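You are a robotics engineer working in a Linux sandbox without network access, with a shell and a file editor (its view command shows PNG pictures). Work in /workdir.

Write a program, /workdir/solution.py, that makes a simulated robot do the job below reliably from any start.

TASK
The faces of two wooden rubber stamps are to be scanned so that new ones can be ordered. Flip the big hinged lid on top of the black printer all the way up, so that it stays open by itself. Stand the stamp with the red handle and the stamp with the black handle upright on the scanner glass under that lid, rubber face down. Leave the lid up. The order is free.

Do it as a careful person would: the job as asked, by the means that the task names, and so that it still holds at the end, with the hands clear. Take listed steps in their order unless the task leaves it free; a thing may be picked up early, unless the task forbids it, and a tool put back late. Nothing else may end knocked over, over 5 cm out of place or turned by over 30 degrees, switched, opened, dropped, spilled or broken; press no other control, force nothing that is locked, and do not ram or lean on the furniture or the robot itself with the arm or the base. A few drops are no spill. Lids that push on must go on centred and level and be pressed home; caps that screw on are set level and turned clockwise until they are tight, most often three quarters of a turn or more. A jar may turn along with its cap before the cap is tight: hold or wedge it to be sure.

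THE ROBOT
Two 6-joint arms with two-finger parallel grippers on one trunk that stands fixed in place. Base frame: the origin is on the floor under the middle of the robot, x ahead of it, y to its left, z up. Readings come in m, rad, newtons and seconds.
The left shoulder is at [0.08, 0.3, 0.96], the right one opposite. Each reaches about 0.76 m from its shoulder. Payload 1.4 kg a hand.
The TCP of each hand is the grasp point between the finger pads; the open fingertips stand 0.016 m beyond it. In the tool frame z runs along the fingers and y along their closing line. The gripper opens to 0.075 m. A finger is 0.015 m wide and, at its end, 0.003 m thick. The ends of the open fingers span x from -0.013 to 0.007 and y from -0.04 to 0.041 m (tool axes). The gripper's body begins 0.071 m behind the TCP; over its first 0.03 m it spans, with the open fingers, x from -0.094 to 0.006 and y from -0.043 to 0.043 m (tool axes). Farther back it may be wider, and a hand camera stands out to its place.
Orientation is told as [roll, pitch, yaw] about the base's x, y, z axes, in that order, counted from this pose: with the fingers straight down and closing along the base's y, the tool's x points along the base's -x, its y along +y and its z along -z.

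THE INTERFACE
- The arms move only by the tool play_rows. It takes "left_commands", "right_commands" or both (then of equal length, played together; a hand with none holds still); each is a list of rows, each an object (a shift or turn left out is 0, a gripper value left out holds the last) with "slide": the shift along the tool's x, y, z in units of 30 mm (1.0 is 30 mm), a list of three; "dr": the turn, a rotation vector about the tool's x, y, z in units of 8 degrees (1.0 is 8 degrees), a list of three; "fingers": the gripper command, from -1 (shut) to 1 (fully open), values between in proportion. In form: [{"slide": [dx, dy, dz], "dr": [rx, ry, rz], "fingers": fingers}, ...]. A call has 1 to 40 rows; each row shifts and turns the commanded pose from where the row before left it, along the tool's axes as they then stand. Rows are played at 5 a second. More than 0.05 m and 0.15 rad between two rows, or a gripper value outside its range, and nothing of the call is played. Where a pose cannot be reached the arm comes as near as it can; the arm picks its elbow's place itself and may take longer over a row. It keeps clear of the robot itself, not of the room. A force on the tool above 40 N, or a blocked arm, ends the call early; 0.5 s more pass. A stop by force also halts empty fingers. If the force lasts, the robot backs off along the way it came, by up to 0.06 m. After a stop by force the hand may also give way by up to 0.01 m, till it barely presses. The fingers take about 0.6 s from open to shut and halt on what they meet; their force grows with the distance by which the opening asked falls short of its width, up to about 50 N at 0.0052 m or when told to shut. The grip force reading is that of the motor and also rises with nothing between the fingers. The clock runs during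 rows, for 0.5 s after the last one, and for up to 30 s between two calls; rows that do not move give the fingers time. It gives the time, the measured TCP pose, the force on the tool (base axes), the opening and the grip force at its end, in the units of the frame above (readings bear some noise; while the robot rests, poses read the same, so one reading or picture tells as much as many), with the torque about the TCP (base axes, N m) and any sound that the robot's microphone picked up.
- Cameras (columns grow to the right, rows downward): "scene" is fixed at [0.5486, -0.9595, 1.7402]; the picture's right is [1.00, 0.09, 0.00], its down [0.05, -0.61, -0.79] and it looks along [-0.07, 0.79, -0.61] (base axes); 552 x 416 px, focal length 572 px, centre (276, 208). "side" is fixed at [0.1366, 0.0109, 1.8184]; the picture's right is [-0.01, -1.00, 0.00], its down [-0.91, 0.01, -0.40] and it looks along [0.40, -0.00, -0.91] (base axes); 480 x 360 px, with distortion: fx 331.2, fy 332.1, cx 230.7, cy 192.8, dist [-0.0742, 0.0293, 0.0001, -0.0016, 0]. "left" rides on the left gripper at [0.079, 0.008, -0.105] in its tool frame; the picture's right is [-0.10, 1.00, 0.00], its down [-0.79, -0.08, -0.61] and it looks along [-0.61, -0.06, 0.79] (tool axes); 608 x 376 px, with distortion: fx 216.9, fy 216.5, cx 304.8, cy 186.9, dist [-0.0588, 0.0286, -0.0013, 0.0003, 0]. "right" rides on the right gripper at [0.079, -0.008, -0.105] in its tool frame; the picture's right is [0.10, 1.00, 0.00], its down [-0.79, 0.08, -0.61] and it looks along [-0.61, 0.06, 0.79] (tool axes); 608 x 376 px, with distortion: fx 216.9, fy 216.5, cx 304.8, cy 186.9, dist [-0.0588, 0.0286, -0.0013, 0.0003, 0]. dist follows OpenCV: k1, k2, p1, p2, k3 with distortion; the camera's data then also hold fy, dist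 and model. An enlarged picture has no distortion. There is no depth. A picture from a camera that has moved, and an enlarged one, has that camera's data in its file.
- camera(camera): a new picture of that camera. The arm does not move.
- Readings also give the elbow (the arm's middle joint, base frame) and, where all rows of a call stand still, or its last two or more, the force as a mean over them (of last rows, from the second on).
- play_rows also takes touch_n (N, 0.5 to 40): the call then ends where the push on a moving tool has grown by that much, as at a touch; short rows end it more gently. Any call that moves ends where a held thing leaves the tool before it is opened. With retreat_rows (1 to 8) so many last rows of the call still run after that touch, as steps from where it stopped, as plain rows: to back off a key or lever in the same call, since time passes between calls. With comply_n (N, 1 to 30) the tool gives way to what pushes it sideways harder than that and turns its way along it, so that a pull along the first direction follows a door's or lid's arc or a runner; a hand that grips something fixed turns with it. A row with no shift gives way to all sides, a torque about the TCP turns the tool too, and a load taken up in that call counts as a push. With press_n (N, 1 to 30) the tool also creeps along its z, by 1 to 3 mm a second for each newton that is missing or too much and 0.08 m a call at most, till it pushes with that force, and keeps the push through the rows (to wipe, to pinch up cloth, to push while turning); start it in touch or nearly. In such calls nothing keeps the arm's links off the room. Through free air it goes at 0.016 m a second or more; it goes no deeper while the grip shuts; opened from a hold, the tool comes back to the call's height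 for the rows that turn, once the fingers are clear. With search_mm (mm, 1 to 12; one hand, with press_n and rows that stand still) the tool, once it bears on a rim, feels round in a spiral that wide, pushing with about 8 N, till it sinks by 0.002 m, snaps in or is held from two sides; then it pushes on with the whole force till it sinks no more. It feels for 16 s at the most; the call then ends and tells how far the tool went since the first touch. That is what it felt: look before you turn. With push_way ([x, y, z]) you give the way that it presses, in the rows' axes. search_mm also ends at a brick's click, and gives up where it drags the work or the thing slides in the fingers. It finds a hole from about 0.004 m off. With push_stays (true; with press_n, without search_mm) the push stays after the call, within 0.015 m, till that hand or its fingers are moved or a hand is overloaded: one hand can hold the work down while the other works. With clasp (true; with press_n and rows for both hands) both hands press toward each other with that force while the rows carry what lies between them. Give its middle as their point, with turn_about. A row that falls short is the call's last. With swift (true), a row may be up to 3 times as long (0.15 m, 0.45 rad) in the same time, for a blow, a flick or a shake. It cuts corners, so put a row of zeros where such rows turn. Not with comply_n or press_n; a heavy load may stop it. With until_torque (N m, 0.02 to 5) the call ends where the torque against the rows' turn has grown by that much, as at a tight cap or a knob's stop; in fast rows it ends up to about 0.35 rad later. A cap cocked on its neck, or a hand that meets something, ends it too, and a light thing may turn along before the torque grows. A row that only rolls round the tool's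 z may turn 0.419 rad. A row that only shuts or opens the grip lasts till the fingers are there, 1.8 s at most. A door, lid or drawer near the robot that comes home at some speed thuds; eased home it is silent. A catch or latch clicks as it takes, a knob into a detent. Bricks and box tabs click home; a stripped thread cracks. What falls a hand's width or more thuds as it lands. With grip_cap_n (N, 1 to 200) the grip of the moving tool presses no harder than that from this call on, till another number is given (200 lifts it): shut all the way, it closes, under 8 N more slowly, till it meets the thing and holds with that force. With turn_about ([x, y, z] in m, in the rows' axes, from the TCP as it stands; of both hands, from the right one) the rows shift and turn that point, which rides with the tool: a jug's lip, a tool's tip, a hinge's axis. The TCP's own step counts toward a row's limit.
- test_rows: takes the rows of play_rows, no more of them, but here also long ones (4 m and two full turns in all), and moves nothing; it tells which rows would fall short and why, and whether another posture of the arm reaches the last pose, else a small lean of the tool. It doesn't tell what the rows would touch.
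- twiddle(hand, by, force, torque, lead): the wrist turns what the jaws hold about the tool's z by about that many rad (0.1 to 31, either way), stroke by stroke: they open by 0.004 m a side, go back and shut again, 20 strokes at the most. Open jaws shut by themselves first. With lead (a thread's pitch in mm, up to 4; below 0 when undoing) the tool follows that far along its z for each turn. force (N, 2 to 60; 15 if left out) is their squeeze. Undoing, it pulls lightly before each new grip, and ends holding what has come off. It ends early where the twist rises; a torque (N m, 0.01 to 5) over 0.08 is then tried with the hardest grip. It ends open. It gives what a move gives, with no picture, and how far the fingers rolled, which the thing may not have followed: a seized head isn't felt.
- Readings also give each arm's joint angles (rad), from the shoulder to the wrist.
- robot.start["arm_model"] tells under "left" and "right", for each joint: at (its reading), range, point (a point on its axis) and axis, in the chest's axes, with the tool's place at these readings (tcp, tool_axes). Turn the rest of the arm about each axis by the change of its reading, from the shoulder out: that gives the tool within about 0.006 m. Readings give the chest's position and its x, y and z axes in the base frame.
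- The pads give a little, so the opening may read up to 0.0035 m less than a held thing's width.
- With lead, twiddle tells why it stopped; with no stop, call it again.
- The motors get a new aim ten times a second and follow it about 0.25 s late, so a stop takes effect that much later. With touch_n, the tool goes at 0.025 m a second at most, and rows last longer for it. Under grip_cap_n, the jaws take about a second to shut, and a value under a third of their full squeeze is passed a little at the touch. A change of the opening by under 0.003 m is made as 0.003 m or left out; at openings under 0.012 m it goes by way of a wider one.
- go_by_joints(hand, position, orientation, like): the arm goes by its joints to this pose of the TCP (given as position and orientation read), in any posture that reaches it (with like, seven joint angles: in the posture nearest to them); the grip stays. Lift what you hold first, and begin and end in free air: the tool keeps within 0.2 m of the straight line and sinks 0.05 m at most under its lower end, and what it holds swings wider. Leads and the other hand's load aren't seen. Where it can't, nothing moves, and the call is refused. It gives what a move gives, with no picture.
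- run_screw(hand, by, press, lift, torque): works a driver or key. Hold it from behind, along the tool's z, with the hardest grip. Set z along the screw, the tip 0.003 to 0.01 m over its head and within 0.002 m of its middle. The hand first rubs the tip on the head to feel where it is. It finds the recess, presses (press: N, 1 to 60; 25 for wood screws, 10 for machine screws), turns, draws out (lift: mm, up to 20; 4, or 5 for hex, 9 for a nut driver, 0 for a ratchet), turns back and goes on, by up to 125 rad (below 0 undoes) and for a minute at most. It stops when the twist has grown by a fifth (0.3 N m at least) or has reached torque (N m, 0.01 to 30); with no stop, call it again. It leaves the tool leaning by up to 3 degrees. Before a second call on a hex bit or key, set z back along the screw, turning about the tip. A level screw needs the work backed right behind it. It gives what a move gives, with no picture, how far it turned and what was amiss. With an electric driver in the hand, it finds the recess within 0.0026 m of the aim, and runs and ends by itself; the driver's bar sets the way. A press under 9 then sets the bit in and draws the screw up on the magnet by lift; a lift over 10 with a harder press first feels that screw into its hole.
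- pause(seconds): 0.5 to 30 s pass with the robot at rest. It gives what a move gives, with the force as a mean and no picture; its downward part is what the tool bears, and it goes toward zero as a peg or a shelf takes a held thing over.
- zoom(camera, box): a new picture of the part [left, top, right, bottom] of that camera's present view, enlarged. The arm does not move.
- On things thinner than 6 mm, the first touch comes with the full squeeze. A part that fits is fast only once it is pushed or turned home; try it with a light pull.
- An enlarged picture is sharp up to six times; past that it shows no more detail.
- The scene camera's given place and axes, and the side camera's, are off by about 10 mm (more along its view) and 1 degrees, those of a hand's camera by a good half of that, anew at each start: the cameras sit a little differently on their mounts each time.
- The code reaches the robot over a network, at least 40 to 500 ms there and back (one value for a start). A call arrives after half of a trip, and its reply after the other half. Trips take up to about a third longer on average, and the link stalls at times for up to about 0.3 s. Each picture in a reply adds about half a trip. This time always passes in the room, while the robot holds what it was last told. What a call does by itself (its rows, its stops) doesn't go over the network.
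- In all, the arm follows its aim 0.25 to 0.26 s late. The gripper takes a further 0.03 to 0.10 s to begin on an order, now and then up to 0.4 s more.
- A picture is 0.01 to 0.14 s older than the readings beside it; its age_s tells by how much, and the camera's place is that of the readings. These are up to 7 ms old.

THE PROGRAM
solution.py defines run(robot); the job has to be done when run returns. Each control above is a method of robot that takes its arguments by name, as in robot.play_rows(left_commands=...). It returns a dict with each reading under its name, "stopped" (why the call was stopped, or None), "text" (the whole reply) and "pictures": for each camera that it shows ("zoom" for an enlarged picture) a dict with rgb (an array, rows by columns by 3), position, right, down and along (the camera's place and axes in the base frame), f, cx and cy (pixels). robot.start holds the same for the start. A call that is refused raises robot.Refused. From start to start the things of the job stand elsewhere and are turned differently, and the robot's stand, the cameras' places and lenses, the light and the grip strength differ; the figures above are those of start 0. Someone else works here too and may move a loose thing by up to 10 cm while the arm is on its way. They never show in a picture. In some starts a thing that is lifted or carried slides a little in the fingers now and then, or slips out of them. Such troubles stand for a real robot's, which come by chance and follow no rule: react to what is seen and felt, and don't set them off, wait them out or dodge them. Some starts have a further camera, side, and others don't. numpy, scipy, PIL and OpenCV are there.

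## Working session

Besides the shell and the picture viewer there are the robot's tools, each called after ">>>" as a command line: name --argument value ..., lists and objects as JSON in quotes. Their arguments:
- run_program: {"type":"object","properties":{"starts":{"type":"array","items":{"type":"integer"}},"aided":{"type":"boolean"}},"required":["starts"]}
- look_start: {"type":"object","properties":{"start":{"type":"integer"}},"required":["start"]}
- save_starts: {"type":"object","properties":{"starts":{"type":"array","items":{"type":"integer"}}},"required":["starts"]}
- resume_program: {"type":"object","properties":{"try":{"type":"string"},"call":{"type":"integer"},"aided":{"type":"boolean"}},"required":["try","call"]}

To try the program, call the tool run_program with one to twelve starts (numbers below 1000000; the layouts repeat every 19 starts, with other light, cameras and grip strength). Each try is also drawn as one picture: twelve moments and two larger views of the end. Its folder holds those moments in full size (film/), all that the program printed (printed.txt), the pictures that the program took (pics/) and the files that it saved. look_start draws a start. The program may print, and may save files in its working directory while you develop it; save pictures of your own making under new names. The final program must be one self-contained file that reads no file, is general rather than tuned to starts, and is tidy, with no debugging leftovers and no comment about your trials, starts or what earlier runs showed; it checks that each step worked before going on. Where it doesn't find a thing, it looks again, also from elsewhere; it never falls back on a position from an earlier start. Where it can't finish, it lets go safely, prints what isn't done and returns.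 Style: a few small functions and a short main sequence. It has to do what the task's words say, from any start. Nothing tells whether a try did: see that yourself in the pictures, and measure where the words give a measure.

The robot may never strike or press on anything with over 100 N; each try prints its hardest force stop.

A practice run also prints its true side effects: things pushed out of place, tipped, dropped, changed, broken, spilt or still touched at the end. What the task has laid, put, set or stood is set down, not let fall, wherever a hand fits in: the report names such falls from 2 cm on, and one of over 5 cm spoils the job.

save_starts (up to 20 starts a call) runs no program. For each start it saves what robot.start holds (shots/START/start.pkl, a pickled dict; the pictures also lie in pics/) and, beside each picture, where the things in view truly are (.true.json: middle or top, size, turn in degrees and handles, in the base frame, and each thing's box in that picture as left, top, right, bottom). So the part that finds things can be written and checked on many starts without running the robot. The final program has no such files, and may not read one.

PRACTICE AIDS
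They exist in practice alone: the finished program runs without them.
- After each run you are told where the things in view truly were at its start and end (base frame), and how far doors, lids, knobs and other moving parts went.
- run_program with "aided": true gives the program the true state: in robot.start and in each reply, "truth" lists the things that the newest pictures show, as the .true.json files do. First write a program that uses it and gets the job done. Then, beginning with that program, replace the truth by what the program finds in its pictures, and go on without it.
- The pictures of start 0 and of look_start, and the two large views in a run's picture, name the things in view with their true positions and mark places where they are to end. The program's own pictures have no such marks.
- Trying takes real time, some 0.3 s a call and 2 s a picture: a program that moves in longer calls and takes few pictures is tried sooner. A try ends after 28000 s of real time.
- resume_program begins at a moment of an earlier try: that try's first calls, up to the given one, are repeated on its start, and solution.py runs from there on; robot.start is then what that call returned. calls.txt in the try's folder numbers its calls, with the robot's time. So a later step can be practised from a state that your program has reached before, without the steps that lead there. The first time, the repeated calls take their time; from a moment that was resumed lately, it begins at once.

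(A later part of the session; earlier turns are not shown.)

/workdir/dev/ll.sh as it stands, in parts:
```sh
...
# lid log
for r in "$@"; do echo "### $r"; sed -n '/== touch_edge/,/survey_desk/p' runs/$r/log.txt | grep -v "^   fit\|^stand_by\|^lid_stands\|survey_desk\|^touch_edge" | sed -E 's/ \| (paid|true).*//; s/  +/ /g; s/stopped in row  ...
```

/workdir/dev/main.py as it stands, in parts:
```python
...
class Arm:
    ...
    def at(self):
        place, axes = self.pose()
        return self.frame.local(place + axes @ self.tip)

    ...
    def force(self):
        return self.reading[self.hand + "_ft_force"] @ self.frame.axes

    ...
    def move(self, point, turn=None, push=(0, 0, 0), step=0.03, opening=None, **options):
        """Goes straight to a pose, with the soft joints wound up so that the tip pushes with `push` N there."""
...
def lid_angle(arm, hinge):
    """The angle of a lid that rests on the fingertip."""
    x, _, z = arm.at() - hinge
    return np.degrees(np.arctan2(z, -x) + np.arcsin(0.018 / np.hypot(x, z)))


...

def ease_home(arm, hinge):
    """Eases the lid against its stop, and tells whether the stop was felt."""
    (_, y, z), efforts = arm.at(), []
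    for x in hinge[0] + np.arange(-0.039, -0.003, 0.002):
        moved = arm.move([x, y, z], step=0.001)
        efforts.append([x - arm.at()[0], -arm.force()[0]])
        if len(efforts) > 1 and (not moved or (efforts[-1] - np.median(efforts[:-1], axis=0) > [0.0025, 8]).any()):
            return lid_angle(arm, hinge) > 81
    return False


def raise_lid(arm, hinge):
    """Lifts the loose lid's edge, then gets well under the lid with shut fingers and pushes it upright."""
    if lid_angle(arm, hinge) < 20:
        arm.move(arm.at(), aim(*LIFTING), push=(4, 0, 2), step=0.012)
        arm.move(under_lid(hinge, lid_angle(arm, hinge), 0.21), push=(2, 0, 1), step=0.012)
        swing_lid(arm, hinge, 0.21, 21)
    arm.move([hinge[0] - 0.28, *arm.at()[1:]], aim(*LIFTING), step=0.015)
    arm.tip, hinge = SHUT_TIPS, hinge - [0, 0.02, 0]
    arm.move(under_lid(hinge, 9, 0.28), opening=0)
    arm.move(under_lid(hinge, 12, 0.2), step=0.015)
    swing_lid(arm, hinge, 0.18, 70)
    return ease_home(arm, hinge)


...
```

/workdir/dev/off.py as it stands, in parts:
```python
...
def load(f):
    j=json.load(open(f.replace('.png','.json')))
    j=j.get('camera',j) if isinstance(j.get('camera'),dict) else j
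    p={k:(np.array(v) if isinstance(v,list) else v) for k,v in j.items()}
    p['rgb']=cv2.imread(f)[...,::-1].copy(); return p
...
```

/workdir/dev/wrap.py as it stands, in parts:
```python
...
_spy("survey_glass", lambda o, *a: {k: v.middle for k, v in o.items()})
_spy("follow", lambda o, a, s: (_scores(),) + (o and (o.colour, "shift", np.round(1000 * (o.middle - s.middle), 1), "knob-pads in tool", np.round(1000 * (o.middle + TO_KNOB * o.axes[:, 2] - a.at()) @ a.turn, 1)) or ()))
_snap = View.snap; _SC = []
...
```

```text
start 1002: the program ran to its end; ended at 173 s after 149 calls; force stops 0; side effects: none; picture: runs/029_start1002/film.png
truly, at the start (base frame, m): scanner lid middle [0.614, -0.02, 0.855], turned to -0.0 degrees (shut 0.0, open 88.0); paid stamp middle [0.391, 0.247, 0.754], turned 147.0 degrees; scanner glass top [0.613, -0.02, 0.842], turned -90.0 degrees; true copy stamp middle [0.472, 0.342, 0.754], turned -40.0 degrees; printer power key middle [0.511, -0.204, 0.864], slid to -0.0 (shut 0.0, open 0.002); printer copy key middle [0.537, -0.204, 0.864], slid to -0.0 (shut 0.0, open 0.002); handwritten note middle [0.495, -0.354, 0.75], its own corners [[0.402, -0.402, 0.75], [0.576, -0.421, 0.75], [0.588, -0.306, 0.75], [0.414, -0.288, 0.75]], 100% lying open; printer test page key middle [0.563, -0.204, 0.864], slid to -0.0 (shut 0.0, open 0.002); printer head cleaning key middle [0.589, -0.204, 0.864], slid to -0.0 (shut 0.0, open 0.002); usb lead middle [0.494, -0.493, 0.768]; power strip switch middle [0.617, -0.381, 0.783], turned to 12.0 degrees (shut -12.0, open 12.0); printer output flap middle [0.485, -0.052, 0.787], turned to 0.0 degrees (shut 0.0, open 88.0); printer plug middle [0.661, -0.371, 0.784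], turned 12.0 degrees; power strip middle [0.661, -0.371, 0.765], turned 12.0 degrees; paper slip middle [0.374, -0.045, 0.72], its own corners [[0.365, -0.095, 0.72], [0.424, -0.03, 0.72], [0.384, 0.006, 0.72], [0.325, -0.059, 0.72]], 100% lying open; printer cord middle [0.68, -0.288, 0.763]
truly, at the end (base frame, m): scanner lid middle [0.734, -0.019, 0.987], turned to 88.0 degrees (shut 0.0, open 88.0); paid stamp middle [0.612, 0.043, 0.876], turned 157.0 degrees; scanner glass top [0.619, -0.017, 0.842], turned -91.0 degrees; true copy stamp middle [0.568, -0.012, 0.876], turned -75.0 degrees; printer power key middle [0.513, -0.198, 0.864], slid to -0.0 (shut 0.0, open 0.002); printer copy key middle [0.539, -0.199, 0.864], slid to -0.0 (shut 0.0, open 0.002); printer test page key middle [0.565, -0.2, 0.864], slid to -0.0 (shut 0.0, open 0.002); handwritten note middle [0.495, -0.354, 0.75], its own corners [[0.402, -0.402, 0.75], [0.576, -0.421, 0.75], [0.588, -0.306, 0.75], [0.414, -0.288, 0.75]], 100% lying open; printer head cleaning key middle [0.591, -0.2, 0.864], slid to -0.0 (shut 0.0, open 0.002); usb lead middle [0.494, -0.493, 0.768]; power strip switch middle [0.617, -0.381, 0.783], turned to 12.0 degrees (shut -12.0, open 12.0); calculator zero key middle [0.411, -0.587, 0.781], slid to -0.0 (shut 0.0, open 0.002); calculator point key middle [0.43, -0.59, 0.781], slid to -0.0 (shut 0.0, open 0.002); printer plug middle [0.661, -0.371, 0.784], turned 12.0 degrees; calculator all clear key middle [0.449, -0.594, 0.781], slid to -0.0 (shut 0.0, open 0.002); printer output flap middle [0.491, -0.046, 0.787], turned to 0.0 degrees (shut 0.0, open 88.0)
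truly, parts that move: scanner lid turns from 0 (shut) to 88 (open) degrees: -0 at the start, -0 to 88 on the way, 88 at the end; printer power key slides from 0 (shut) to 2 (open) mm: -0 at the start, -0 to -0 on the way, -0 at the end; printer copy key slides from 0 (shut) to 2 (open) mm: -0 at the start, -0 to -0 on the way, -0 at the end; printer test page key slides from 0 (shut) to 2 (open) mm: -0 at the start, -0 to -0 on the way, -0 at the end; printer head cleaning key slides from 0 (shut) to 2 (open) mm: -0 at the start, -0 to -0 on the way, -0 at the end; power strip switch turns from -12 (shut) to 12 (open) degrees: 12 at the start, 12 to 12 on the way, 12 at the end; printer output flap turns from 0 (shut) to 88 (open) degrees: 0 at the start, 0 to 0 on the way, 0 at the end; calculator zero key slides from 0 (shut) to 2 (open) mm: -0 at the start, -0 to -0 on the way, -0 at the end

start 1003: the program ran to its end; ended at 228 s after 149 calls; force stops 0; side effects: none; picture: runs/029_start1003/film.png
truly, at the start (base frame, m): scanner lid middle [0.664, -0.12, 0.855], turned to -0.0 degrees (shut 0.0, open 88.0); paid stamp middle [0.545, 0.116, 0.754], turned 64.0 degrees; scanner glass top [0.663, -0.12, 0.842], turned -90.0 degrees; true copy stamp middle [0.523, 0.315, 0.754], turned -29.0 degrees; printer power key middle [0.561, -0.304, 0.864], slid to -0.0 (shut 0.0, open 0.002); printer copy key middle [0.587, -0.304, 0.864], slid to -0.0 (shut 0.0, open 0.002); printer test page key middle [0.613, -0.304, 0.864], slid to -0.0 (shut 0.0, open 0.002); printer output flap middle [0.535, -0.152, 0.787], turned to 0.0 degrees (shut 0.0, open 88.0); paper slip middle [0.424, -0.145, 0.72], its own corners [[0.415, -0.195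, 0.72], [0.474, -0.13, 0.72], [0.434, -0.094, 0.72], [0.375, -0.159, 0.72]], 100% lying open; printer head cleaning key middle [0.639, -0.304, 0.864], slid to -0.0 (shut 0.0, open 0.002); handwritten note middle [0.545, -0.454, 0.75], its own corners [[0.452, -0.502, 0.75], [0.626, -0.521, 0.75], [0.638, -0.406, 0.75], [0.464, -0.388, 0.75]], 100% lying open; paper cassette middle [0.609, -0.152, 0.734], slid to 0.0 (shut 0.0, open 0.165); wad of copy paper middle [0.623, -0.152, 0.733], turned -90.0 degrees; usb lead middle [0.544, -0.593, 0.768]; printer middle [0.681, -0.152, 0.794], turned -90.0 degrees; printer cord middle [0.73, -0.388, 0.763]
truly, at the end (base frame, m): scanner lid middle [0.788, -0.12, 0.987], turned to 88.0 degrees (shut 0.0, open 88.0); paid stamp middle [0.608, -0.091, 0.876], turned 50.0 degrees; scanner glass top [0.673, -0.12, 0.842], turned -90.0 degrees; true copy stamp middle [0.651, -0.038, 0.876], turned -60.0 degrees; printer power key middle [0.571, -0.304, 0.864], slid to -0.0 (shut 0.0, open 0.002); printer copy key middle [0.597, -0.304, 0.864], slid to -0.0 (shut 0.0, open 0.002); printer test page key middle [0.623, -0.304, 0.864], slid to -0.0 (shut 0.0, open 0.002); printer head cleaning key middle [0.649, -0.304, 0.864], slid to -0.0 (shut 0.0, open 0.002); printer output flap middle [0.545, -0.152, 0.787], turned to 0.0 degrees (shut 0.0, open 88.0); paper slip middle [0.424, -0.145, 0.72], its own corners [[0.415, -0.195, 0.72], [0.474, -0.13, 0.72], [0.434, -0.094, 0.72], [0.375, -0.159, 0.72]], 100% lying open; handwritten note middle [0.545, -0.454, 0.75], its own corners [[0.452, -0.502, 0.75], [0.626, -0.52, 0.75], [0.638, -0.406, 0.75], [0.464, -0.388, 0.75]], 100% lying open; paper cassette middle [0.619, -0.152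, 0.734], slid to 0.0 (shut 0.0, open 0.165); power strip switch middle [0.667, -0.476, 0.783], turned to 12.0 degrees (shut -12.0, open 12.0); usb lead middle [0.544, -0.593, 0.768]; wad of copy paper middle [0.633, -0.152, 0.733], turned -90.0 degrees; printer plug middle [0.711, -0.468, 0.784], turned 10.0 degrees
truly, parts that move: scanner lid turns from 0 (shut) to 88 (open) degrees: -0 at the start, -0 to 88 on the way, 88 at the end; printer power key slides from 0 (shut) to 2 (open) mm: -0 at the start, -0 to -0 on the way, -0 at the end; printer copy key slides from 0 (shut) to 2 (open) mm: -0 at the start, -0 to -0 on the way, -0 at the end; printer test page key slides from 0 (shut) to 2 (open) mm: -0 at the start, -0 to -0 on the way, -0 at the end; printer output flap turns from 0 (shut) to 88 (open) degrees: 0 at the start, 0 to 0 on the way, 0 at the end; printer head cleaning key slides from 0 (shut) to 2 (open) mm: -0 at the start, -0 to -0 on the way, -0 at the end; paper cassette slides from 0 (shut) to 165 (open) mm: 0 at the start, 0 to 0 on the way, 0 at the end; ink port flap turns from 0 (shut) to 100 (open) degrees: -0 at the start, -0 to -0 on the way, -0 at the end

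start 1004: the program ran to its end; ended at 224 s after 155 calls; force stops 0; side effects: none; picture: runs/029_start1004/film.png
truly, at the start (base frame, m): scanner lid middle [0.664, -0.07, 0.855], turned to -0.0 degrees (shut 0.0, open 88.0); paid stamp middle [0.457, 0.122, 0.754], turned -11.0 degrees; scanner glass top [0.663, -0.07, 0.842], turned -90.0 degrees; true copy stamp middle [0.556, 0.192, 0.754], turned 6.0 degrees; printer power key middle [0.561, -0.254, 0.864], slid to -0.0 (shut 0.0, open 0.002); printer copy key middle [0.587, -0.254, 0.864], slid to -0.0 (shut 0.0, open 0.002); printer test page key middle [0.613, -0.254, 0.864], slid to -0.0 (shut 0.0, open 0.002); handwritten note middle [0.545, -0.404, 0.75], its own corners [[0.452, -0.452, 0.75], [0.626, -0.471, 0.75], [0.638, -0.356, 0.75], [0.464, -0.338, 0.75]], 100% lying open; printer head cleaning key middle [0.639, -0.254, 0.864], slid to -0.0 (shut 0.0, open 0.002); printer output flap middle [0.535, -0.102, 0.787], turned to 0.0 degrees (shut 0.0, open 88.0); paper slip middle [0.424, -0.095, 0.72], its own corners [[0.415, -0.145, 0.72], [0.474, -0.08, 0.72], [0.434, -0.044, 0.72], [0.375, -0.109, 0.72]], 100% lying open; usb lead middle [0.544, -0.543, 0.768]; power strip switch middle [0.667, -0.431, 0.783], turned to 12.0 degrees (shut -12.0, open 12.0); paper cassette middle [0.609, -0.102, 0.734], slid to 0.0 (shut 0.0, open 0.165); wad of copy paper middle [0.623, -0.102, 0.733], turned -90.0 degrees; printer plug middle [0.711, -0.421, 0.784], turned 12.0 degrees
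truly, at the end (base frame, m): scanner lid middle [0.788, -0.069, 0.987], turned to 88.0 degrees (shut 0.0, open 88.0); paid stamp middle [0.652, 0.016, 0.876], turned -13.0 degrees; scanner glass top [0.673, -0.07, 0.842], turned -90.0 degrees; true copy stamp middle [0.62, -0.045, 0.876], turned -13.0 degrees; printer power key middle [0.571, -0.254, 0.864], slid to -0.0 (shut 0.0, open 0.002); printer copy key middle [0.597, -0.254, 0.864], slid to -0.0 (shut 0.0, open 0.002); printer test page key middle [0.623, -0.254, 0.864], slid to -0.0 (shut 0.0, open 0.002); printer head cleaning key middle [0.649, -0.254, 0.864], slid to -0.0 (shut 0.0, open 0.002); handwritten note middle [0.545, -0.404, 0.75], its own corners [[0.452, -0.452, 0.75], [0.626, -0.47, 0.75], [0.638, -0.356, 0.75], [0.464, -0.338, 0.75]], 100% lying open; printer output flap middle [0.545, -0.102, 0.787], turned to 0.0 degrees (shut 0.0, open 88.0); usb lead middle [0.544, -0.543, 0.768]; paper slip middle [0.424, -0.095, 0.72], its own corners [[0.415, -0.145, 0.72], [0.474, -0.08, 0.72], [0.434, -0.044, 0.72], [0.375, -0.109, 0.72]], 100% lying open; power strip switch middle [0.667, -0.426, 0.783], turned to 12.0 degrees (shut -12.0, open 12.0); calculator zero key middle [0.461, -0.637, 0.781], slid to -0.0 (shut 0.0, open 0.002); calculator point key middle [0.48, -0.64, 0.781], slid to -0.0 (shut 0.0, open 0.002); printer plug middle [0.711, -0.418, 0.784], turned 10.0 degrees
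truly, parts that move: scanner lid turns from 0 (shut) to 88 (open) degrees: -0 at the start, -0 to 88 on the way, 88 at the end; printer power key slides from 0 (shut) to 2 (open) mm: -0 at the start, -0 to -0 on the way, -0 at the end; printer copy key slides from 0 (shut) to 2 (open) mm: -0 at the start, -0 to -0 on the way, -0 at the end; printer test page key slides from 0 (shut) to 2 (open) mm: -0 at the start, -0 to -0 on the way, -0 at the end; printer head cleaning key slides from 0 (shut) to 2 (open) mm: -0 at the start, -0 to -0 on the way, -0 at the end; printer output flap turns from 0 (shut) to 88 (open) degrees: 0 at the start, 0 to 0 on the way, 0 at the end; power strip switch turns from -12 (shut) to 12 (open) degrees: 12 at the start, 12 to 12 on the way, 12 at the end; paper cassette slides from 0 (shut) to 165 (open) mm: 0 at the start, 0 to 0 on the way, 0 at the end
```

```bash
cd /workdir; cp dev/main.py dev/main_v5.py; grep -h "^ease_home\|== raise\|== lid_st" runs/029_start1001/log.txt | sed -E 's/  +/ /g; s/ w 0\.0[0-9]*//' | cut -c1-150; echo; sed -n '/== touch_top/,/survey_desk/p' runs/029_start68/log.txt | grep -v "^touch_edge" | sed -E 's/  +/ /g; s/ w 0\.0[0-9]*//;  s/\] \[[-0-9. ]*\] F/] F/; s/stopped in row/STOP/' | awk '/^pr/{last=$0; n++; next} {if(last!=""){print n" x "last; last=""; n=0} print}' | cut -c1-130 | head -70
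```

```text
ease_home:560 t90 [ 0.2047 -0.0861 0.1704] e [-4.6 -1.4 7.5] [ 1. -1. -0.] F [-2. 0. -1.] el83 
ease_home:560 t91 [ 0.2059 -0.086 0.1704] e [-5.4 -1.3 7.5] [ 0. -1. -0.] F [-10. -2. 0.] el83 
== raise_lid True
== lid_stands True
== lid_stands True

== touch_top -0.00694408009832026
== touch_edge -0.005248086077644595
14 x prise_lid:527 t50 [ 0.0395 -0.066 0.0968] e [ -6.2 -2.7 -42.4] F [-4. -2. -3.] el106 
== prise_lid True
raise_lid:573 t52 [-0.0271 -0.0667 0.0945] e [ 3.1 -0.8 -2.4] F [ 1. -0. -1.] el121 
raise_lid:575 t54 [-0.0296 -0.0841 0.0233] e [-0. 1.3 4.3] F [-2. 0. 3.] el127 
raise_lid:576 t55 [ 0.0492 -0.0832 0.0209] e [-1.3 2. 3.8] F [-6. -2. 2.] el108 
swing_lid:550 t57 [ 0.08 -0.0824 0.0615] e [ -4.9 0.9 -16.5] F [ 1. 1. -6.] el100 
swing_lid:550 t59 [ 0.0947 -0.0798 0.0658] e [ -8.1 4. -46.6] F [ 1. 4. -4.] el104 
swing_lid:550 t60 [ 0.1017 -0.0802 0.0749] e [ -9.1 3.3 -68.6] F [-3. 2. -7.] el105 
swing_lid:550 t61 [ 0.1124 -0.081 0.094 ] e [ -5.5 3.3 -79.3] F [-0. 1. -9.] el104 
swing_lid:550 t62 [ 0.1304 -0.082 0.116 ] e [ -1.2 5.3 -78.4] F [-6. -1. -7.] el102 
swing_lid:550 t63 [ 0.1528 -0.0839 0.1371] e [ -1.7 7.8 -63.1] F [-10. -0. -3.] el97 
swing_lid:550 t64 [ 0.1829 -0.0863 0.1531] e [ -2. 10.8 -37.3] F [-11. -1. 0.] el87 
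ease_home:560 t73 [ 0.2076 -0.0866 0.161 ] e [-3. -0.5 7.5] F [-9. -1. 1.] el77 
ease_home:560 t74 [ 0.2094 -0.0868 0.1613] e [-3.2 -0.6 7.8] F [-14. -1. 1.] el76 
ease_home:560 t75 [ 0.2106 -0.0868 0.1616] e [-4. -0.6 8.1] F [-12. -2. 2.] el76 
ease_home:560 t76 [ 0.2124 -0.0867 0.1624] e [-4.2 -0.6 8.8] F [-10. -1. 2.] el75 
ease_home:560 t77 [ 0.215 -0.0868 0.1631] e [-3.6 -0.6 9.5] F [-11. -2. 2.] el74 
ease_home:560 t78 [ 0.2169 -0.0867 0.1636] e [-3.7 -0.6 10. ] F [-10. -3. 1.] el73 
ease_home:560 t79 [ 0.2183 -0.0871 0.1639] e [-4.3 -1. 10.3] F [-10. -2. 2.] el72 
ease_home:560 t80 [ 0.2211 -0.0871 0.1645] e [-3.5 -0.9 10.9] F [-10. -2. 1.] el71 
ease_home:560 t81 [ 0.2234 -0.0875 0.1648] e [-3.2 -1.3 11.2] F [-12. -2. 1.] el70 
ease_home:560 t82 [ 0.2256 -0.087 0.1655] e [-3. -0.7 11.8] F [-10. -1. 2.] el69 
ease_home:560 t83 [ 0.2273 -0.0875 0.1658] e [-3.3 -1.2 12.1] F [-10. -3. 1.] el68 
ease_home:560 t84 [ 0.2291 -0.0877 0.1663] e [-3.5 -1.5 12.6] F [-7. -1. 1.] el67 
ease_home:560 t85 [ 0.2298 -0.0871 0.1658] e [-4.8 -0.9 12.1] F [-16. -3. 3.] el67 
ease_home:560 t86 [ 0.232 -0.0874 0.1664] e [-4.5 -1.2 12.7] F [-12. -2. 2.] el65 
ease_home:560 t87 [ 0.2337 -0.0876 0.1669] e [-4.8 -1.5 13.1] F [-10. -2. 2.] el65 
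ease_home:560 t88 [ 0.2363 -0.0879 0.1674] e [-4.2 -1.7 13.6] F [-11. -2. 3.] el63 
ease_home:560 t89 [ 0.2384 -0.0878 0.1674] e [-4.1 -1.6 13.6] F [-12. -2. 2.] el62 
ease_home:560 t90 [ 0.2393 -0.0873 0.1676] e [-5.2 -1.2 13.8] F [-11. -3. 0.] el61 
== raise_lid False
open_lid:592 t92 [ 0.1802 -0.0883 0.1535] e [ 1. -0.9 -13.8] F [ 9. 1. -3.] el88 
open_lid:594 t94 [-0.0616 -0.0667 0.102 ] e [ -1. -1.4 -11. ] F [ 3. 0. -3.] el113 
== touch_edge None
raise_lid:570 t119 [ 0.0553 -0.0659 0.011 ] e [0.7 3.5 3.3] F [2. 1. 0.] el107 
raise_lid:571 t120 [ 0.0465 -0.0727 0.0198] e [-0.1 4.3 -6.6] F [ 6. 3. -4.] el109 
swing_lid:550 t121 [ 0.0563 -0.0722 0.0783] e [ -2. 5.4 -10.5] F [-3. -2. -0.] el105 
raise_lid:573 t123 [-0.0279 -0.0685 0.0735] e [ 2.1 3.7 -4.8] F [ 6. 3. -4.] el123 
raise_lid:575 t125 [-0.0306 -0.0957 0.0215] e [-1.2 4.6 2.4] F [-1. 1. 3.] el129 
raise_lid:576 t126 [ 0.0472 -0.0953 0.0196] e [-3.6 4.9 2.4] F [-5. -2. 3.] el110 
swing_lid:550 t128 [ 0.0802 -0.0932 0.0658] e [ -4.7 4.9 -11.5] F [ 2. 2. -1.] el102 
swing_lid:550 t130 [ 0.102 -0.0943 0.1015] e [ -2.5 4.9 -11.2] F [ 3. 3. -3.] el105 
swing_lid:550 t131 [ 0.1258 -0.0965 0.1244] e [ -4.5 3.6 -14.3] F [-4. -1. 0.] el103 
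swing_lid:550 t132 [ 0.1521 -0.0981 0.161 ] e [-4.1 3. 2.5] F [-5. 0. 0.] el97 
swing_lid:550 t133 [ 0.1784 -0.0974 0.1692] e [-4.9 4.2 3. ] F [-10. -2. 2.] el89 
ease_home:560 t140 [ 0.2083 -0.0938 0.1738] e [-2.6 3.5 4.3] F [-6. -0. 1.] el77 
ease_home:560 t141 [ 0.2105 -0.0939 0.1738] e [-2.4 3.4 4.3] F [-6. -1. 2.] el76 
ease_home:560 t142 [ 0.2124 -0.0935 0.174 ] e [-2.6 3.8 4.5] F [-6. 1. 2.] el75 
ease_home:560 t143 [ 0.2144 -0.0934 0.1745] e [-2.6 3.8 5. ] F [-6. -1. 2.] el74 
ease_home:560 t144 [ 0.2159 -0.0931 0.1749] e [-3.1 4.1 5.4] F [-3. -1. 1.] el74 
ease_home:560 t144 [ 0.2179 -0.093 0.1743] e [-3.1 4.2 4.8] F [-0. 0. 0.] el73 
ease_home:560 t146 [ 0.2199 -0.0929 0.1733] e [-3. 4.3 3.8] F [-7. -1. -0.] el72 
ease_home:560 t146 [ 0.2216 -0.0926 0.1745] e [-3.4 4.7 5. ] F [-12. -1. 2.] el71 
ease_home:560 t147 [ 0.2238 -0.0937 0.1747] e [-3.1 3.5 5.2] F [-3. -1. 1.] el70 
ease_home:560 t148 [ 0.2263 -0.0936 0.1741] e [-2.6 3.7 4.7] F [-7. -1. 1.] el69 
ease_home:560 t149 [ 0.2283 -0.0931 0.1733] e [-2.6 4.2 3.9] F [-6. -0. 1.] el68 
ease_home:560 t150 [ 0.2302 -0.093 0.1744] e [-2.8 4.2 5. ] F [-10. -2. 2.] el67 
ease_home:560 t151 [ 0.2313 -0.0928 0.1745] e [-3.7 4.4 5.1] F [-6. -1. 1.] el66 
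ease_home:560 t152 [ 0.2343 -0.0934 0.1736] e [-2.6 3.8 4.2] F [-8. -2. 2.] el65 
ease_home:560 t153 [ 0.2362 -0.0932 0.1733] e [-2.8 4.1 3.9] F [-13. -3. 2.] el64 
ease_home:560 t154 [ 0.2379 -0.0931 0.173 ] e [-3.1 4.2 3.6] F [-7. -1. -0.] el63 
ease_home:560 t155 [ 0.2387 -0.0931 0.1726] e [-4.3 4. 3.2] F [-17. -3. 1.] el63 
== raise_lid True
open_lid:592 t157 [ 0.18 -0.0916 0.1581] e [ 1.2 1.5 -14.3] F [ 7. 0. -3.] el89 
open_lid:594 t159 [-0.0615 -0.0781 0.0991] e [ -1.2 2. -13.9] F [ 2. -1. -5.] el116 
lid_stands:491 t161 [0.4207 0.2809 1.0491] e [ 0.7 0.9 -0.9] F [5. 1. 3.] el123 
== lid_stands True
open_lid:598 t164 [ 0.3825 -0.3184 0.9941] e [ 2.5 1.6 -5.8] F [4. 1. 1.] el116 
```

```bash
cd /workdir; cat > /tmp/t9.py <<'E'
import glob,re,numpy as np
for r in sorted(glob.glob('runs/02[89]_*')):
    T=open(r+'/log.txt').read(); T=T[:T.index('== raise_lid')]
    top=float(re.search(r'== touch_top (\S+)',T)[1]); edge=float(re.search(r'== touch_edge (\S+)',T)[1])
    ef=[];out=[]
    for l in T.splitlines():
        if l.startswith('ease_home'):
            m=re.search(r'\[([^]]*)\] e \[([^]]*)\] \[([^]]*)\] F \[([^]]*)\]',l); p,e,_,F=[np.array(g.split(),float) for g in m.groups()]
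            lid=re.search(r'lid ([-0-9.]+) piv',l)
            ef.append(-e[0]/2.5-F[0]/12); x,z=p[0]-edge-0.255,p[2]-top
            a=np.degrees(np.arctan2(z,-x)+np.arcsin(0.018/np.hypot(x,z)))
            out.append((a,ef[-1]-np.median(ef),lid and float(lid[1])))
    first=next((o[0] for o in out if o[2] and o[2]>87.8),0)
    print(r[5:],len(out),'est at 88: %.1f'%first,'end %.1f'%out[-1][0],'max before %.1f'%max([o[1] for o in out[:-1]]),'last',[round(float(o[1]),1) for o in out[-3:]])
E
python /tmp/t9.py; for r in runs/029_*; do echo "## $r $(grep -c '== close_in' $r/log.txt) $(grep -h -B1 '^set_down' $r/log.txt | grep '== follow' | sed -E 's/array//g; s/knob-pads in tool/kp/; s/== follow//; s/  +/ /g; s/[(),\x27]//g' | tr '\n' '|')"; done
```

```text
028_start50 7 est at 88: 85.9 end 86.2 max before 0.6 last [0.0, 0.6, 1.8]
028_start57 8 est at 88: 87.7 end 88.1 max before 0.2 last [0.0, -0.2, 1.2]
028_start58 10 est at 88: 89.7 end 89.7 max before 0.5 last [0.5, 0.1, 1.7]
028_start59 11 est at 88: 91.1 end 90.9 max before 0.3 last [0.0, 0.3, 0.9]
028_start60 12 est at 88: 92.1 end 92.1 max before 0.5 last [-0.1, 0.3, 1.4]
028_start61 8 est at 88: 86.1 end 88.7 max before 0.9 last [0.7, 0.9, 1.4]
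028_start62 7 est at 88: 87.5 end 87.5 max before 0.0 last [-0.2, -0.0, 1.7]
028_start63 8 est at 88: 87.4 end 87.6 max before 0.0 last [-0.2, 0.0, 1.6]
028_start64 12 est at 88: 91.1 end 91.6 max before 0.5 last [-0.4, 0.5, 1.3]
028_start65 11 est at 88: 90.8 end 90.9 max before 0.3 last [0.0, 0.1, 0.8]
028_start66 12 est at 88: 90.6 end 91.5 max before 0.9 last [0.2, 0.9, 0.3]
028_start67 7 est at 88: 88.5 end 88.5 max before 0.0 last [-0.2, -0.1, 1.5]
029_start1001 2 est at 88: 0.0 end 81.9 max before 0.0 last [0.0, 0.5]
029_start1002 8 est at 88: 0.0 end 83.9 max before 0.8 last [0.1, 0.8, 2.1]
029_start1003 11 est at 88: 0.0 end 87.5 max before 0.6 last [0.4, -0.1, 1.4]
029_start1004 15 est at 88: 0.0 end 90.1 max before 1.3 last [0.3, 1.3, 2.4]
029_start68 18 est at 88: 0.0 end 92.5 max before 0.9 last [0.2, 0.2, 0.5]
029_start69 8 est at 88: 0.0 end 85.1 max before 0.6 last [0.1, 0.6, 1.8]
029_start70 12 est at 88: 0.0 end 88.5 max before 0.5 last [0.0, 0.4, 1.8]
029_start71 6 est at 88: 0.0 end 83.0 max before 1.2 last [1.2, 1.0, 1.7]
029_start72 11 est at 88: 0.0 end 87.1 max before 0.7 last [0.4, 0.7, 2.0]
029_start73 14 est at 88: 0.0 end 89.8 max before 0.3 last [0.1, -0.0, 1.0]
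029_start74 7 est at 88: 0.0 end 85.7 max before 0.0 last [-0.0, -0.3, 0.9]
029_start75 18 est at 88: 0.0 end 92.1 max before 0.6 last [0.2, -0.3, -0.2]
## runs/029_start1001 2  [0.94] black shift [ 0.7 -2.  0.2] kp [ 1.1 -0.7 -2.4]| [0.84] red shift [-0.1 -1.7 0.7] kp [-0.9 -0.8 -1.7]|
## runs/029_start1002 2  [0.98] black shift [ 0.2 -1.  0.5] kp [ 2.2 -1.  -2.5]| [0.81] red shift [-0.5 -0.3 0.1] kp [ 2.1 -1.2 -1.5]|
## runs/029_start1003 2  [0.88] red shift [ 0.9 -2.  1. ] kp [ 0.5 -1.4 -2.2]| [0.99] black shift [ 0.2 -0.2 0.3] kp [-3.2 -1.5 -1.3]|
## runs/029_start1004 2  [0.98] black shift [1.  0.2 0.4] kp [-0.5 -0.2 -1.5]| [0.97] red shift [ 0.6 -0.1 0.8] kp [ 0.5 0.1 -2.5]|
## runs/029_start68 2  [0.95] red shift [ 0.6 -0.4 0.2] kp [ 0.4 0.9 -2.7]| [0.98] black shift [-0.3 0.9 1. ] kp [-1.  0.5 -2.8]|
## runs/029_start69 2  [0.96] black shift [0.1 1.4 1. ] kp [ 2.2 0.3 -3.6]| [0.98] red shift [0.9 1.9 1.7] kp [-0.2 -0.3 -3.4]|
## runs/029_start70 2  [0.96] black shift [-0.2 -1.2 0.8] kp [ 0.1 -1.  -1.6]| [0.98] red shift [-1.  -0.6 1.1] kp [ 0.6 -0.5 -3.7]|
## runs/029_start71 2  [0.96] black shift [-0.6 0.3 0.7] kp [ 3.3 0.2 -4.3]| [0.77] red shift [0.5 1.5 0.3] kp [-0.5 0.6 -0.9]|
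## runs/029_start72 2  [0.87] red shift [ 1.3 -2.3 0.8] kp [ 1.  -0.4 -4.1]| [0.97] black shift [3.6 1.8 0.2] kp [ 2.5 -0.6 -3.2]|
## runs/029_start73 2  [0.97] black shift [ 0.9 -0.3 1. ] kp [ 0.4 0.1 -1.1]| [0.97] red shift [-0.2 0.6 0.7] kp [ 1.4 0.2 -2.1]|
## runs/029_start74 2  [0.97] red shift [-0.7 0.6 1.2] kp [-2.8 0.6 -1.9]| [0.99] black shift [-0.6 0.5 1.4] kp [-0.1 0.7 -2.8]|
## runs/029_start75 2  [0.96] red shift [-0.7 0.9 0.2] kp [-1.8 -0.4 -2.2]| [0.97] black shift [-0.2 0.6 0.3] kp [-1.1 -0.4 -3.1]|
```

```bash
cd /workdir; python - <<'E'
s=open('dev/main.py').read()
i=s.index("def ease_home"); j=s.index("def raise_lid")
s=s[:i]+'''def ease_home(arm, hinge):
    """Eases the lid against its stop, and tells whether the stop was felt as a jump in lag and force."""
    (_, y, z), efforts = arm.at(), []
    for x in hinge[0] + np.arange(-0.043, 0.006, 0.002):
        moved = arm.move([x, y, z], step=0.001)
        efforts.append((x - arm.at()[0]) / 0.0025 - arm.force()[0] / 12)
        if not moved or efforts[-1] > np.median(efforts) + 1.5:
            return lid_angle(arm, hinge) > 81
    return False


'''+s[j:]
open('dev/main.py','w').write(s)
E
cat > /tmp/t10.py <<'E'
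import glob,re,json,sys,numpy as np
L={}
for s in range(19):
    T={}
    for f in glob.glob(f'shots/{s}/pics/*.true.json'):
        j=json.load(open(f)); j=j if isinstance(j,list) else j.get('things',j)
        for t in j: T[t['name']]=t
    L[s]={'red':T['paid stamp']['centre'][:2],'black':T['true copy stamp']['centre'][:2]}
for r in sorted(glob.glob(sys.argv[1])):
    s=int(r.split('start')[1])%19; out=[]
    for l in open(r+'/log.txt'):
        if l.startswith('== survey_desk'):
            out.append(' '.join(f"{c[0]}{1000*np.linalg.norm(np.array(v.split(','),float)[:2]-L[s][c]):.0f}" for c,v in re.findall(r"'(\w+)': array\(\[([^]]*)\]",l)))
    T=open(r+'/log.txt').read()
    print(r[5:],out,'stations',T.count('\nstand_by'),'close_in moves',T.count('\nclose_in'),'oor',T.count('OUT-OF'),'widths',sorted({w for w in re.findall(r'\nset_down.* w (0\.\d\d\d)',T)}))
E
python /tmp/t10.py 'runs/02[89]_*'
```

```text
028_start50 ['r6 b8', 'r6'] stations 8 close_in moves 12 oor 0 widths ['0.022']
028_start57 ['b12 r14', 'b11'] stations 8 close_in moves 10 oor 0 widths ['0.023']
028_start58 ['r10 b19', 'r8'] stations 8 close_in moves 12 oor 0 widths ['0.023']
028_start59 ['r8 b13', 'r9'] stations 8 close_in moves 12 oor 0 widths ['0.022']
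028_start60 ['r10 b1', 'b2'] stations 8 close_in moves 12 oor 0 widths ['0.022', '0.023']
028_start61 ['b17 r13', 'r14'] stations 8 close_in moves 12 oor 0 widths ['0.023']
028_start62 ['b26 r29', 'r29'] stations 8 close_in moves 12 oor 0 widths ['0.023']
028_start63 ['r15 b11', 'r18'] stations 8 close_in moves 12 oor 0 widths ['0.023']
028_start64 ['r7 b5', 'b6'] stations 8 close_in moves 12 oor 0 widths ['0.022']
028_start65 ['r8 b12', 'r8'] stations 8 close_in moves 8 oor 0 widths ['0.022', '0.023']
028_start66 ['b15 r7', 'b18'] stations 8 close_in moves 14 oor 0 widths ['0.022', '0.023']
028_start67 ['r20 b16', 'r19'] stations 8 close_in moves 12 oor 0 widths ['0.023']
029_start1001 ['r15 b10', 'r15'] stations 8 close_in moves 12 oor 0 widths ['0.023']
029_start1002 ['r22 b26', 'r20'] stations 8 close_in moves 12 oor 0 widths ['0.023']
029_start1003 ['r9 b18', 'b18'] stations 8 close_in moves 10 oor 0 widths ['0.023']
029_start1004 ['b15 r15', 'r16'] stations 8 close_in moves 12 oor 0 widths ['0.023']
029_start68 ['r18 b22', 'b20'] stations 8 close_in moves 12 oor 0 widths ['0.022', '0.023']
029_start69 ['r11 b12', 'r11'] stations 8 close_in moves 12 oor 0 widths ['0.022', '0.023']
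029_start70 ['r16 b8', 'r16'] stations 8 close_in moves 12 oor 0 widths ['0.023']
029_start71 ['r24 b27', 'r22'] stations 8 close_in moves 12 oor 0 widths ['0.022', '0.023']
029_start72 ['r10 b18', 'b16'] stations 8 close_in moves 12 oor 0 widths ['0.022']
029_start73 ['b12 r12', 'r13'] stations 8 close_in moves 12 oor 0 widths ['0.023']
029_start74 ['r12 b0', 'b3'] stations 8 close_in moves 10 oor 0 widths ['0.022', '0.023']
029_start75 ['b25 r20', 'b25'] stations 8 close_in moves 12 oor 0 widths ['0.022']
```

```bash
cd /workdir; cat > /tmp/t11.py <<'E'
import glob,re,sys,numpy as np
np.set_printoptions(precision=1,suppress=True,linewidth=200)
A=[];B=[];S=[];G=[]
for r in sorted(glob.glob(sys.argv[1])):
    k=0; last=None
    for l in open(r+'/log.txt'):
        if l.startswith('== plan_grasp'): k=0; g=l
        if l.startswith('== follow') and 'shift' in l:
            v=[np.array(x.split(','),float) for x in re.findall(r'array\(\[([^]]*)\]',l)]; S.append(float(re.search(r'\(\[([0-9.]+)',l)[1]))
            if k==0: A.append(np.r_[v[0],v[1]])
            k+=1; last=v[1]
        if l.startswith('== close_in'): B.append(np.r_[last,k]); G.append(re.findall(r'[-0-9.]+',g.replace('float64',''))[-2:])
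A=np.array(A);B=np.array(B)
print('first follow: shift xyz, knob in tool'); print(np.percentile(A,[0,10,50,90,100],axis=0))
print('last'); print(np.percentile(B,[0,10,50,90,100],axis=0)); print('scores',np.percentile(S,[0,5,25,50])*100); print([g for g in G if g[1]!='0' or float(g[0])<0])
E
python /tmp/t11.py 'runs/02[89]_*'; python - <<'E'
import pickle,numpy as np
s=pickle.load(open('/workdir/shots/0/start.pkl','rb')); print(np.degrees(s['arm_model']['left']['range']).round()); print(s['arm_model']['left']['axis'])
E
```

```text
first follow: shift xyz, knob in tool
[[ -8.6 -10.4 -14.8   9.5  -9.6  22.2]
 [ -4.4  -4.6  -9.6  14.1  -4.6  26.7]
 [  1.    0.3  -2.8  21.6   0.5  36.1]
 [  9.6   5.3   1.8  26.3   5.3  45.8]
 [ 12.3  11.5   4.7  28.5   5.6  50.5]]
last
[[-3.9 -2.3 -1.9  2. ]
 [-2.  -0.9 -1.   2.7]
 [-1.1  0.1 -0.1  3. ]
 [-0.1  1.3  0.9  3. ]
 [ 0.9  2.4  1.7  4. ]]
scores [77. 85. 93. 97.]
[['-0.0001', '0'], ['-0.0035', '-24'], ['-0.0036', '-36'], ['-0.0002', '0'], ['-0.0017', '-12'], ['-0.0004', '0'], ['-0.0024', '-24'], ['-0.0001', '0'], ['-0.0024', '-24'], ['-0.0008', '0'], ['-0.0002', '0'], ['-0.0016', '12'], ['-0.0001', '0'], ['-0.0001', '0'], ['-0.0024', '-24'], ['-0.0036', '-36'], ['-0.0001', '0'], ['-0.0036', '36'], ['-0.0001', '0'], ['-0.0024', '-24'], ['-0.0001', '0'], ['-0.003', '-24']]
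[[-148.  173.]
 [ -88.  118.]
 [   0.    0.]
 [   2.  175.]
 [ -88.   88.]
 [   2.  178.]
 [-118.  118.]]
[[0.0, 0.0, -1.0], [0.0039, 1.0, 0.0], [0.0, 0.0, 0.0], [0.0039, 1.0, 0.0], [0.0039, 1.0, 0.0], [1.0, -0.0039, 0.0023], [-0.0023, -0.0088, 1.0]]
```

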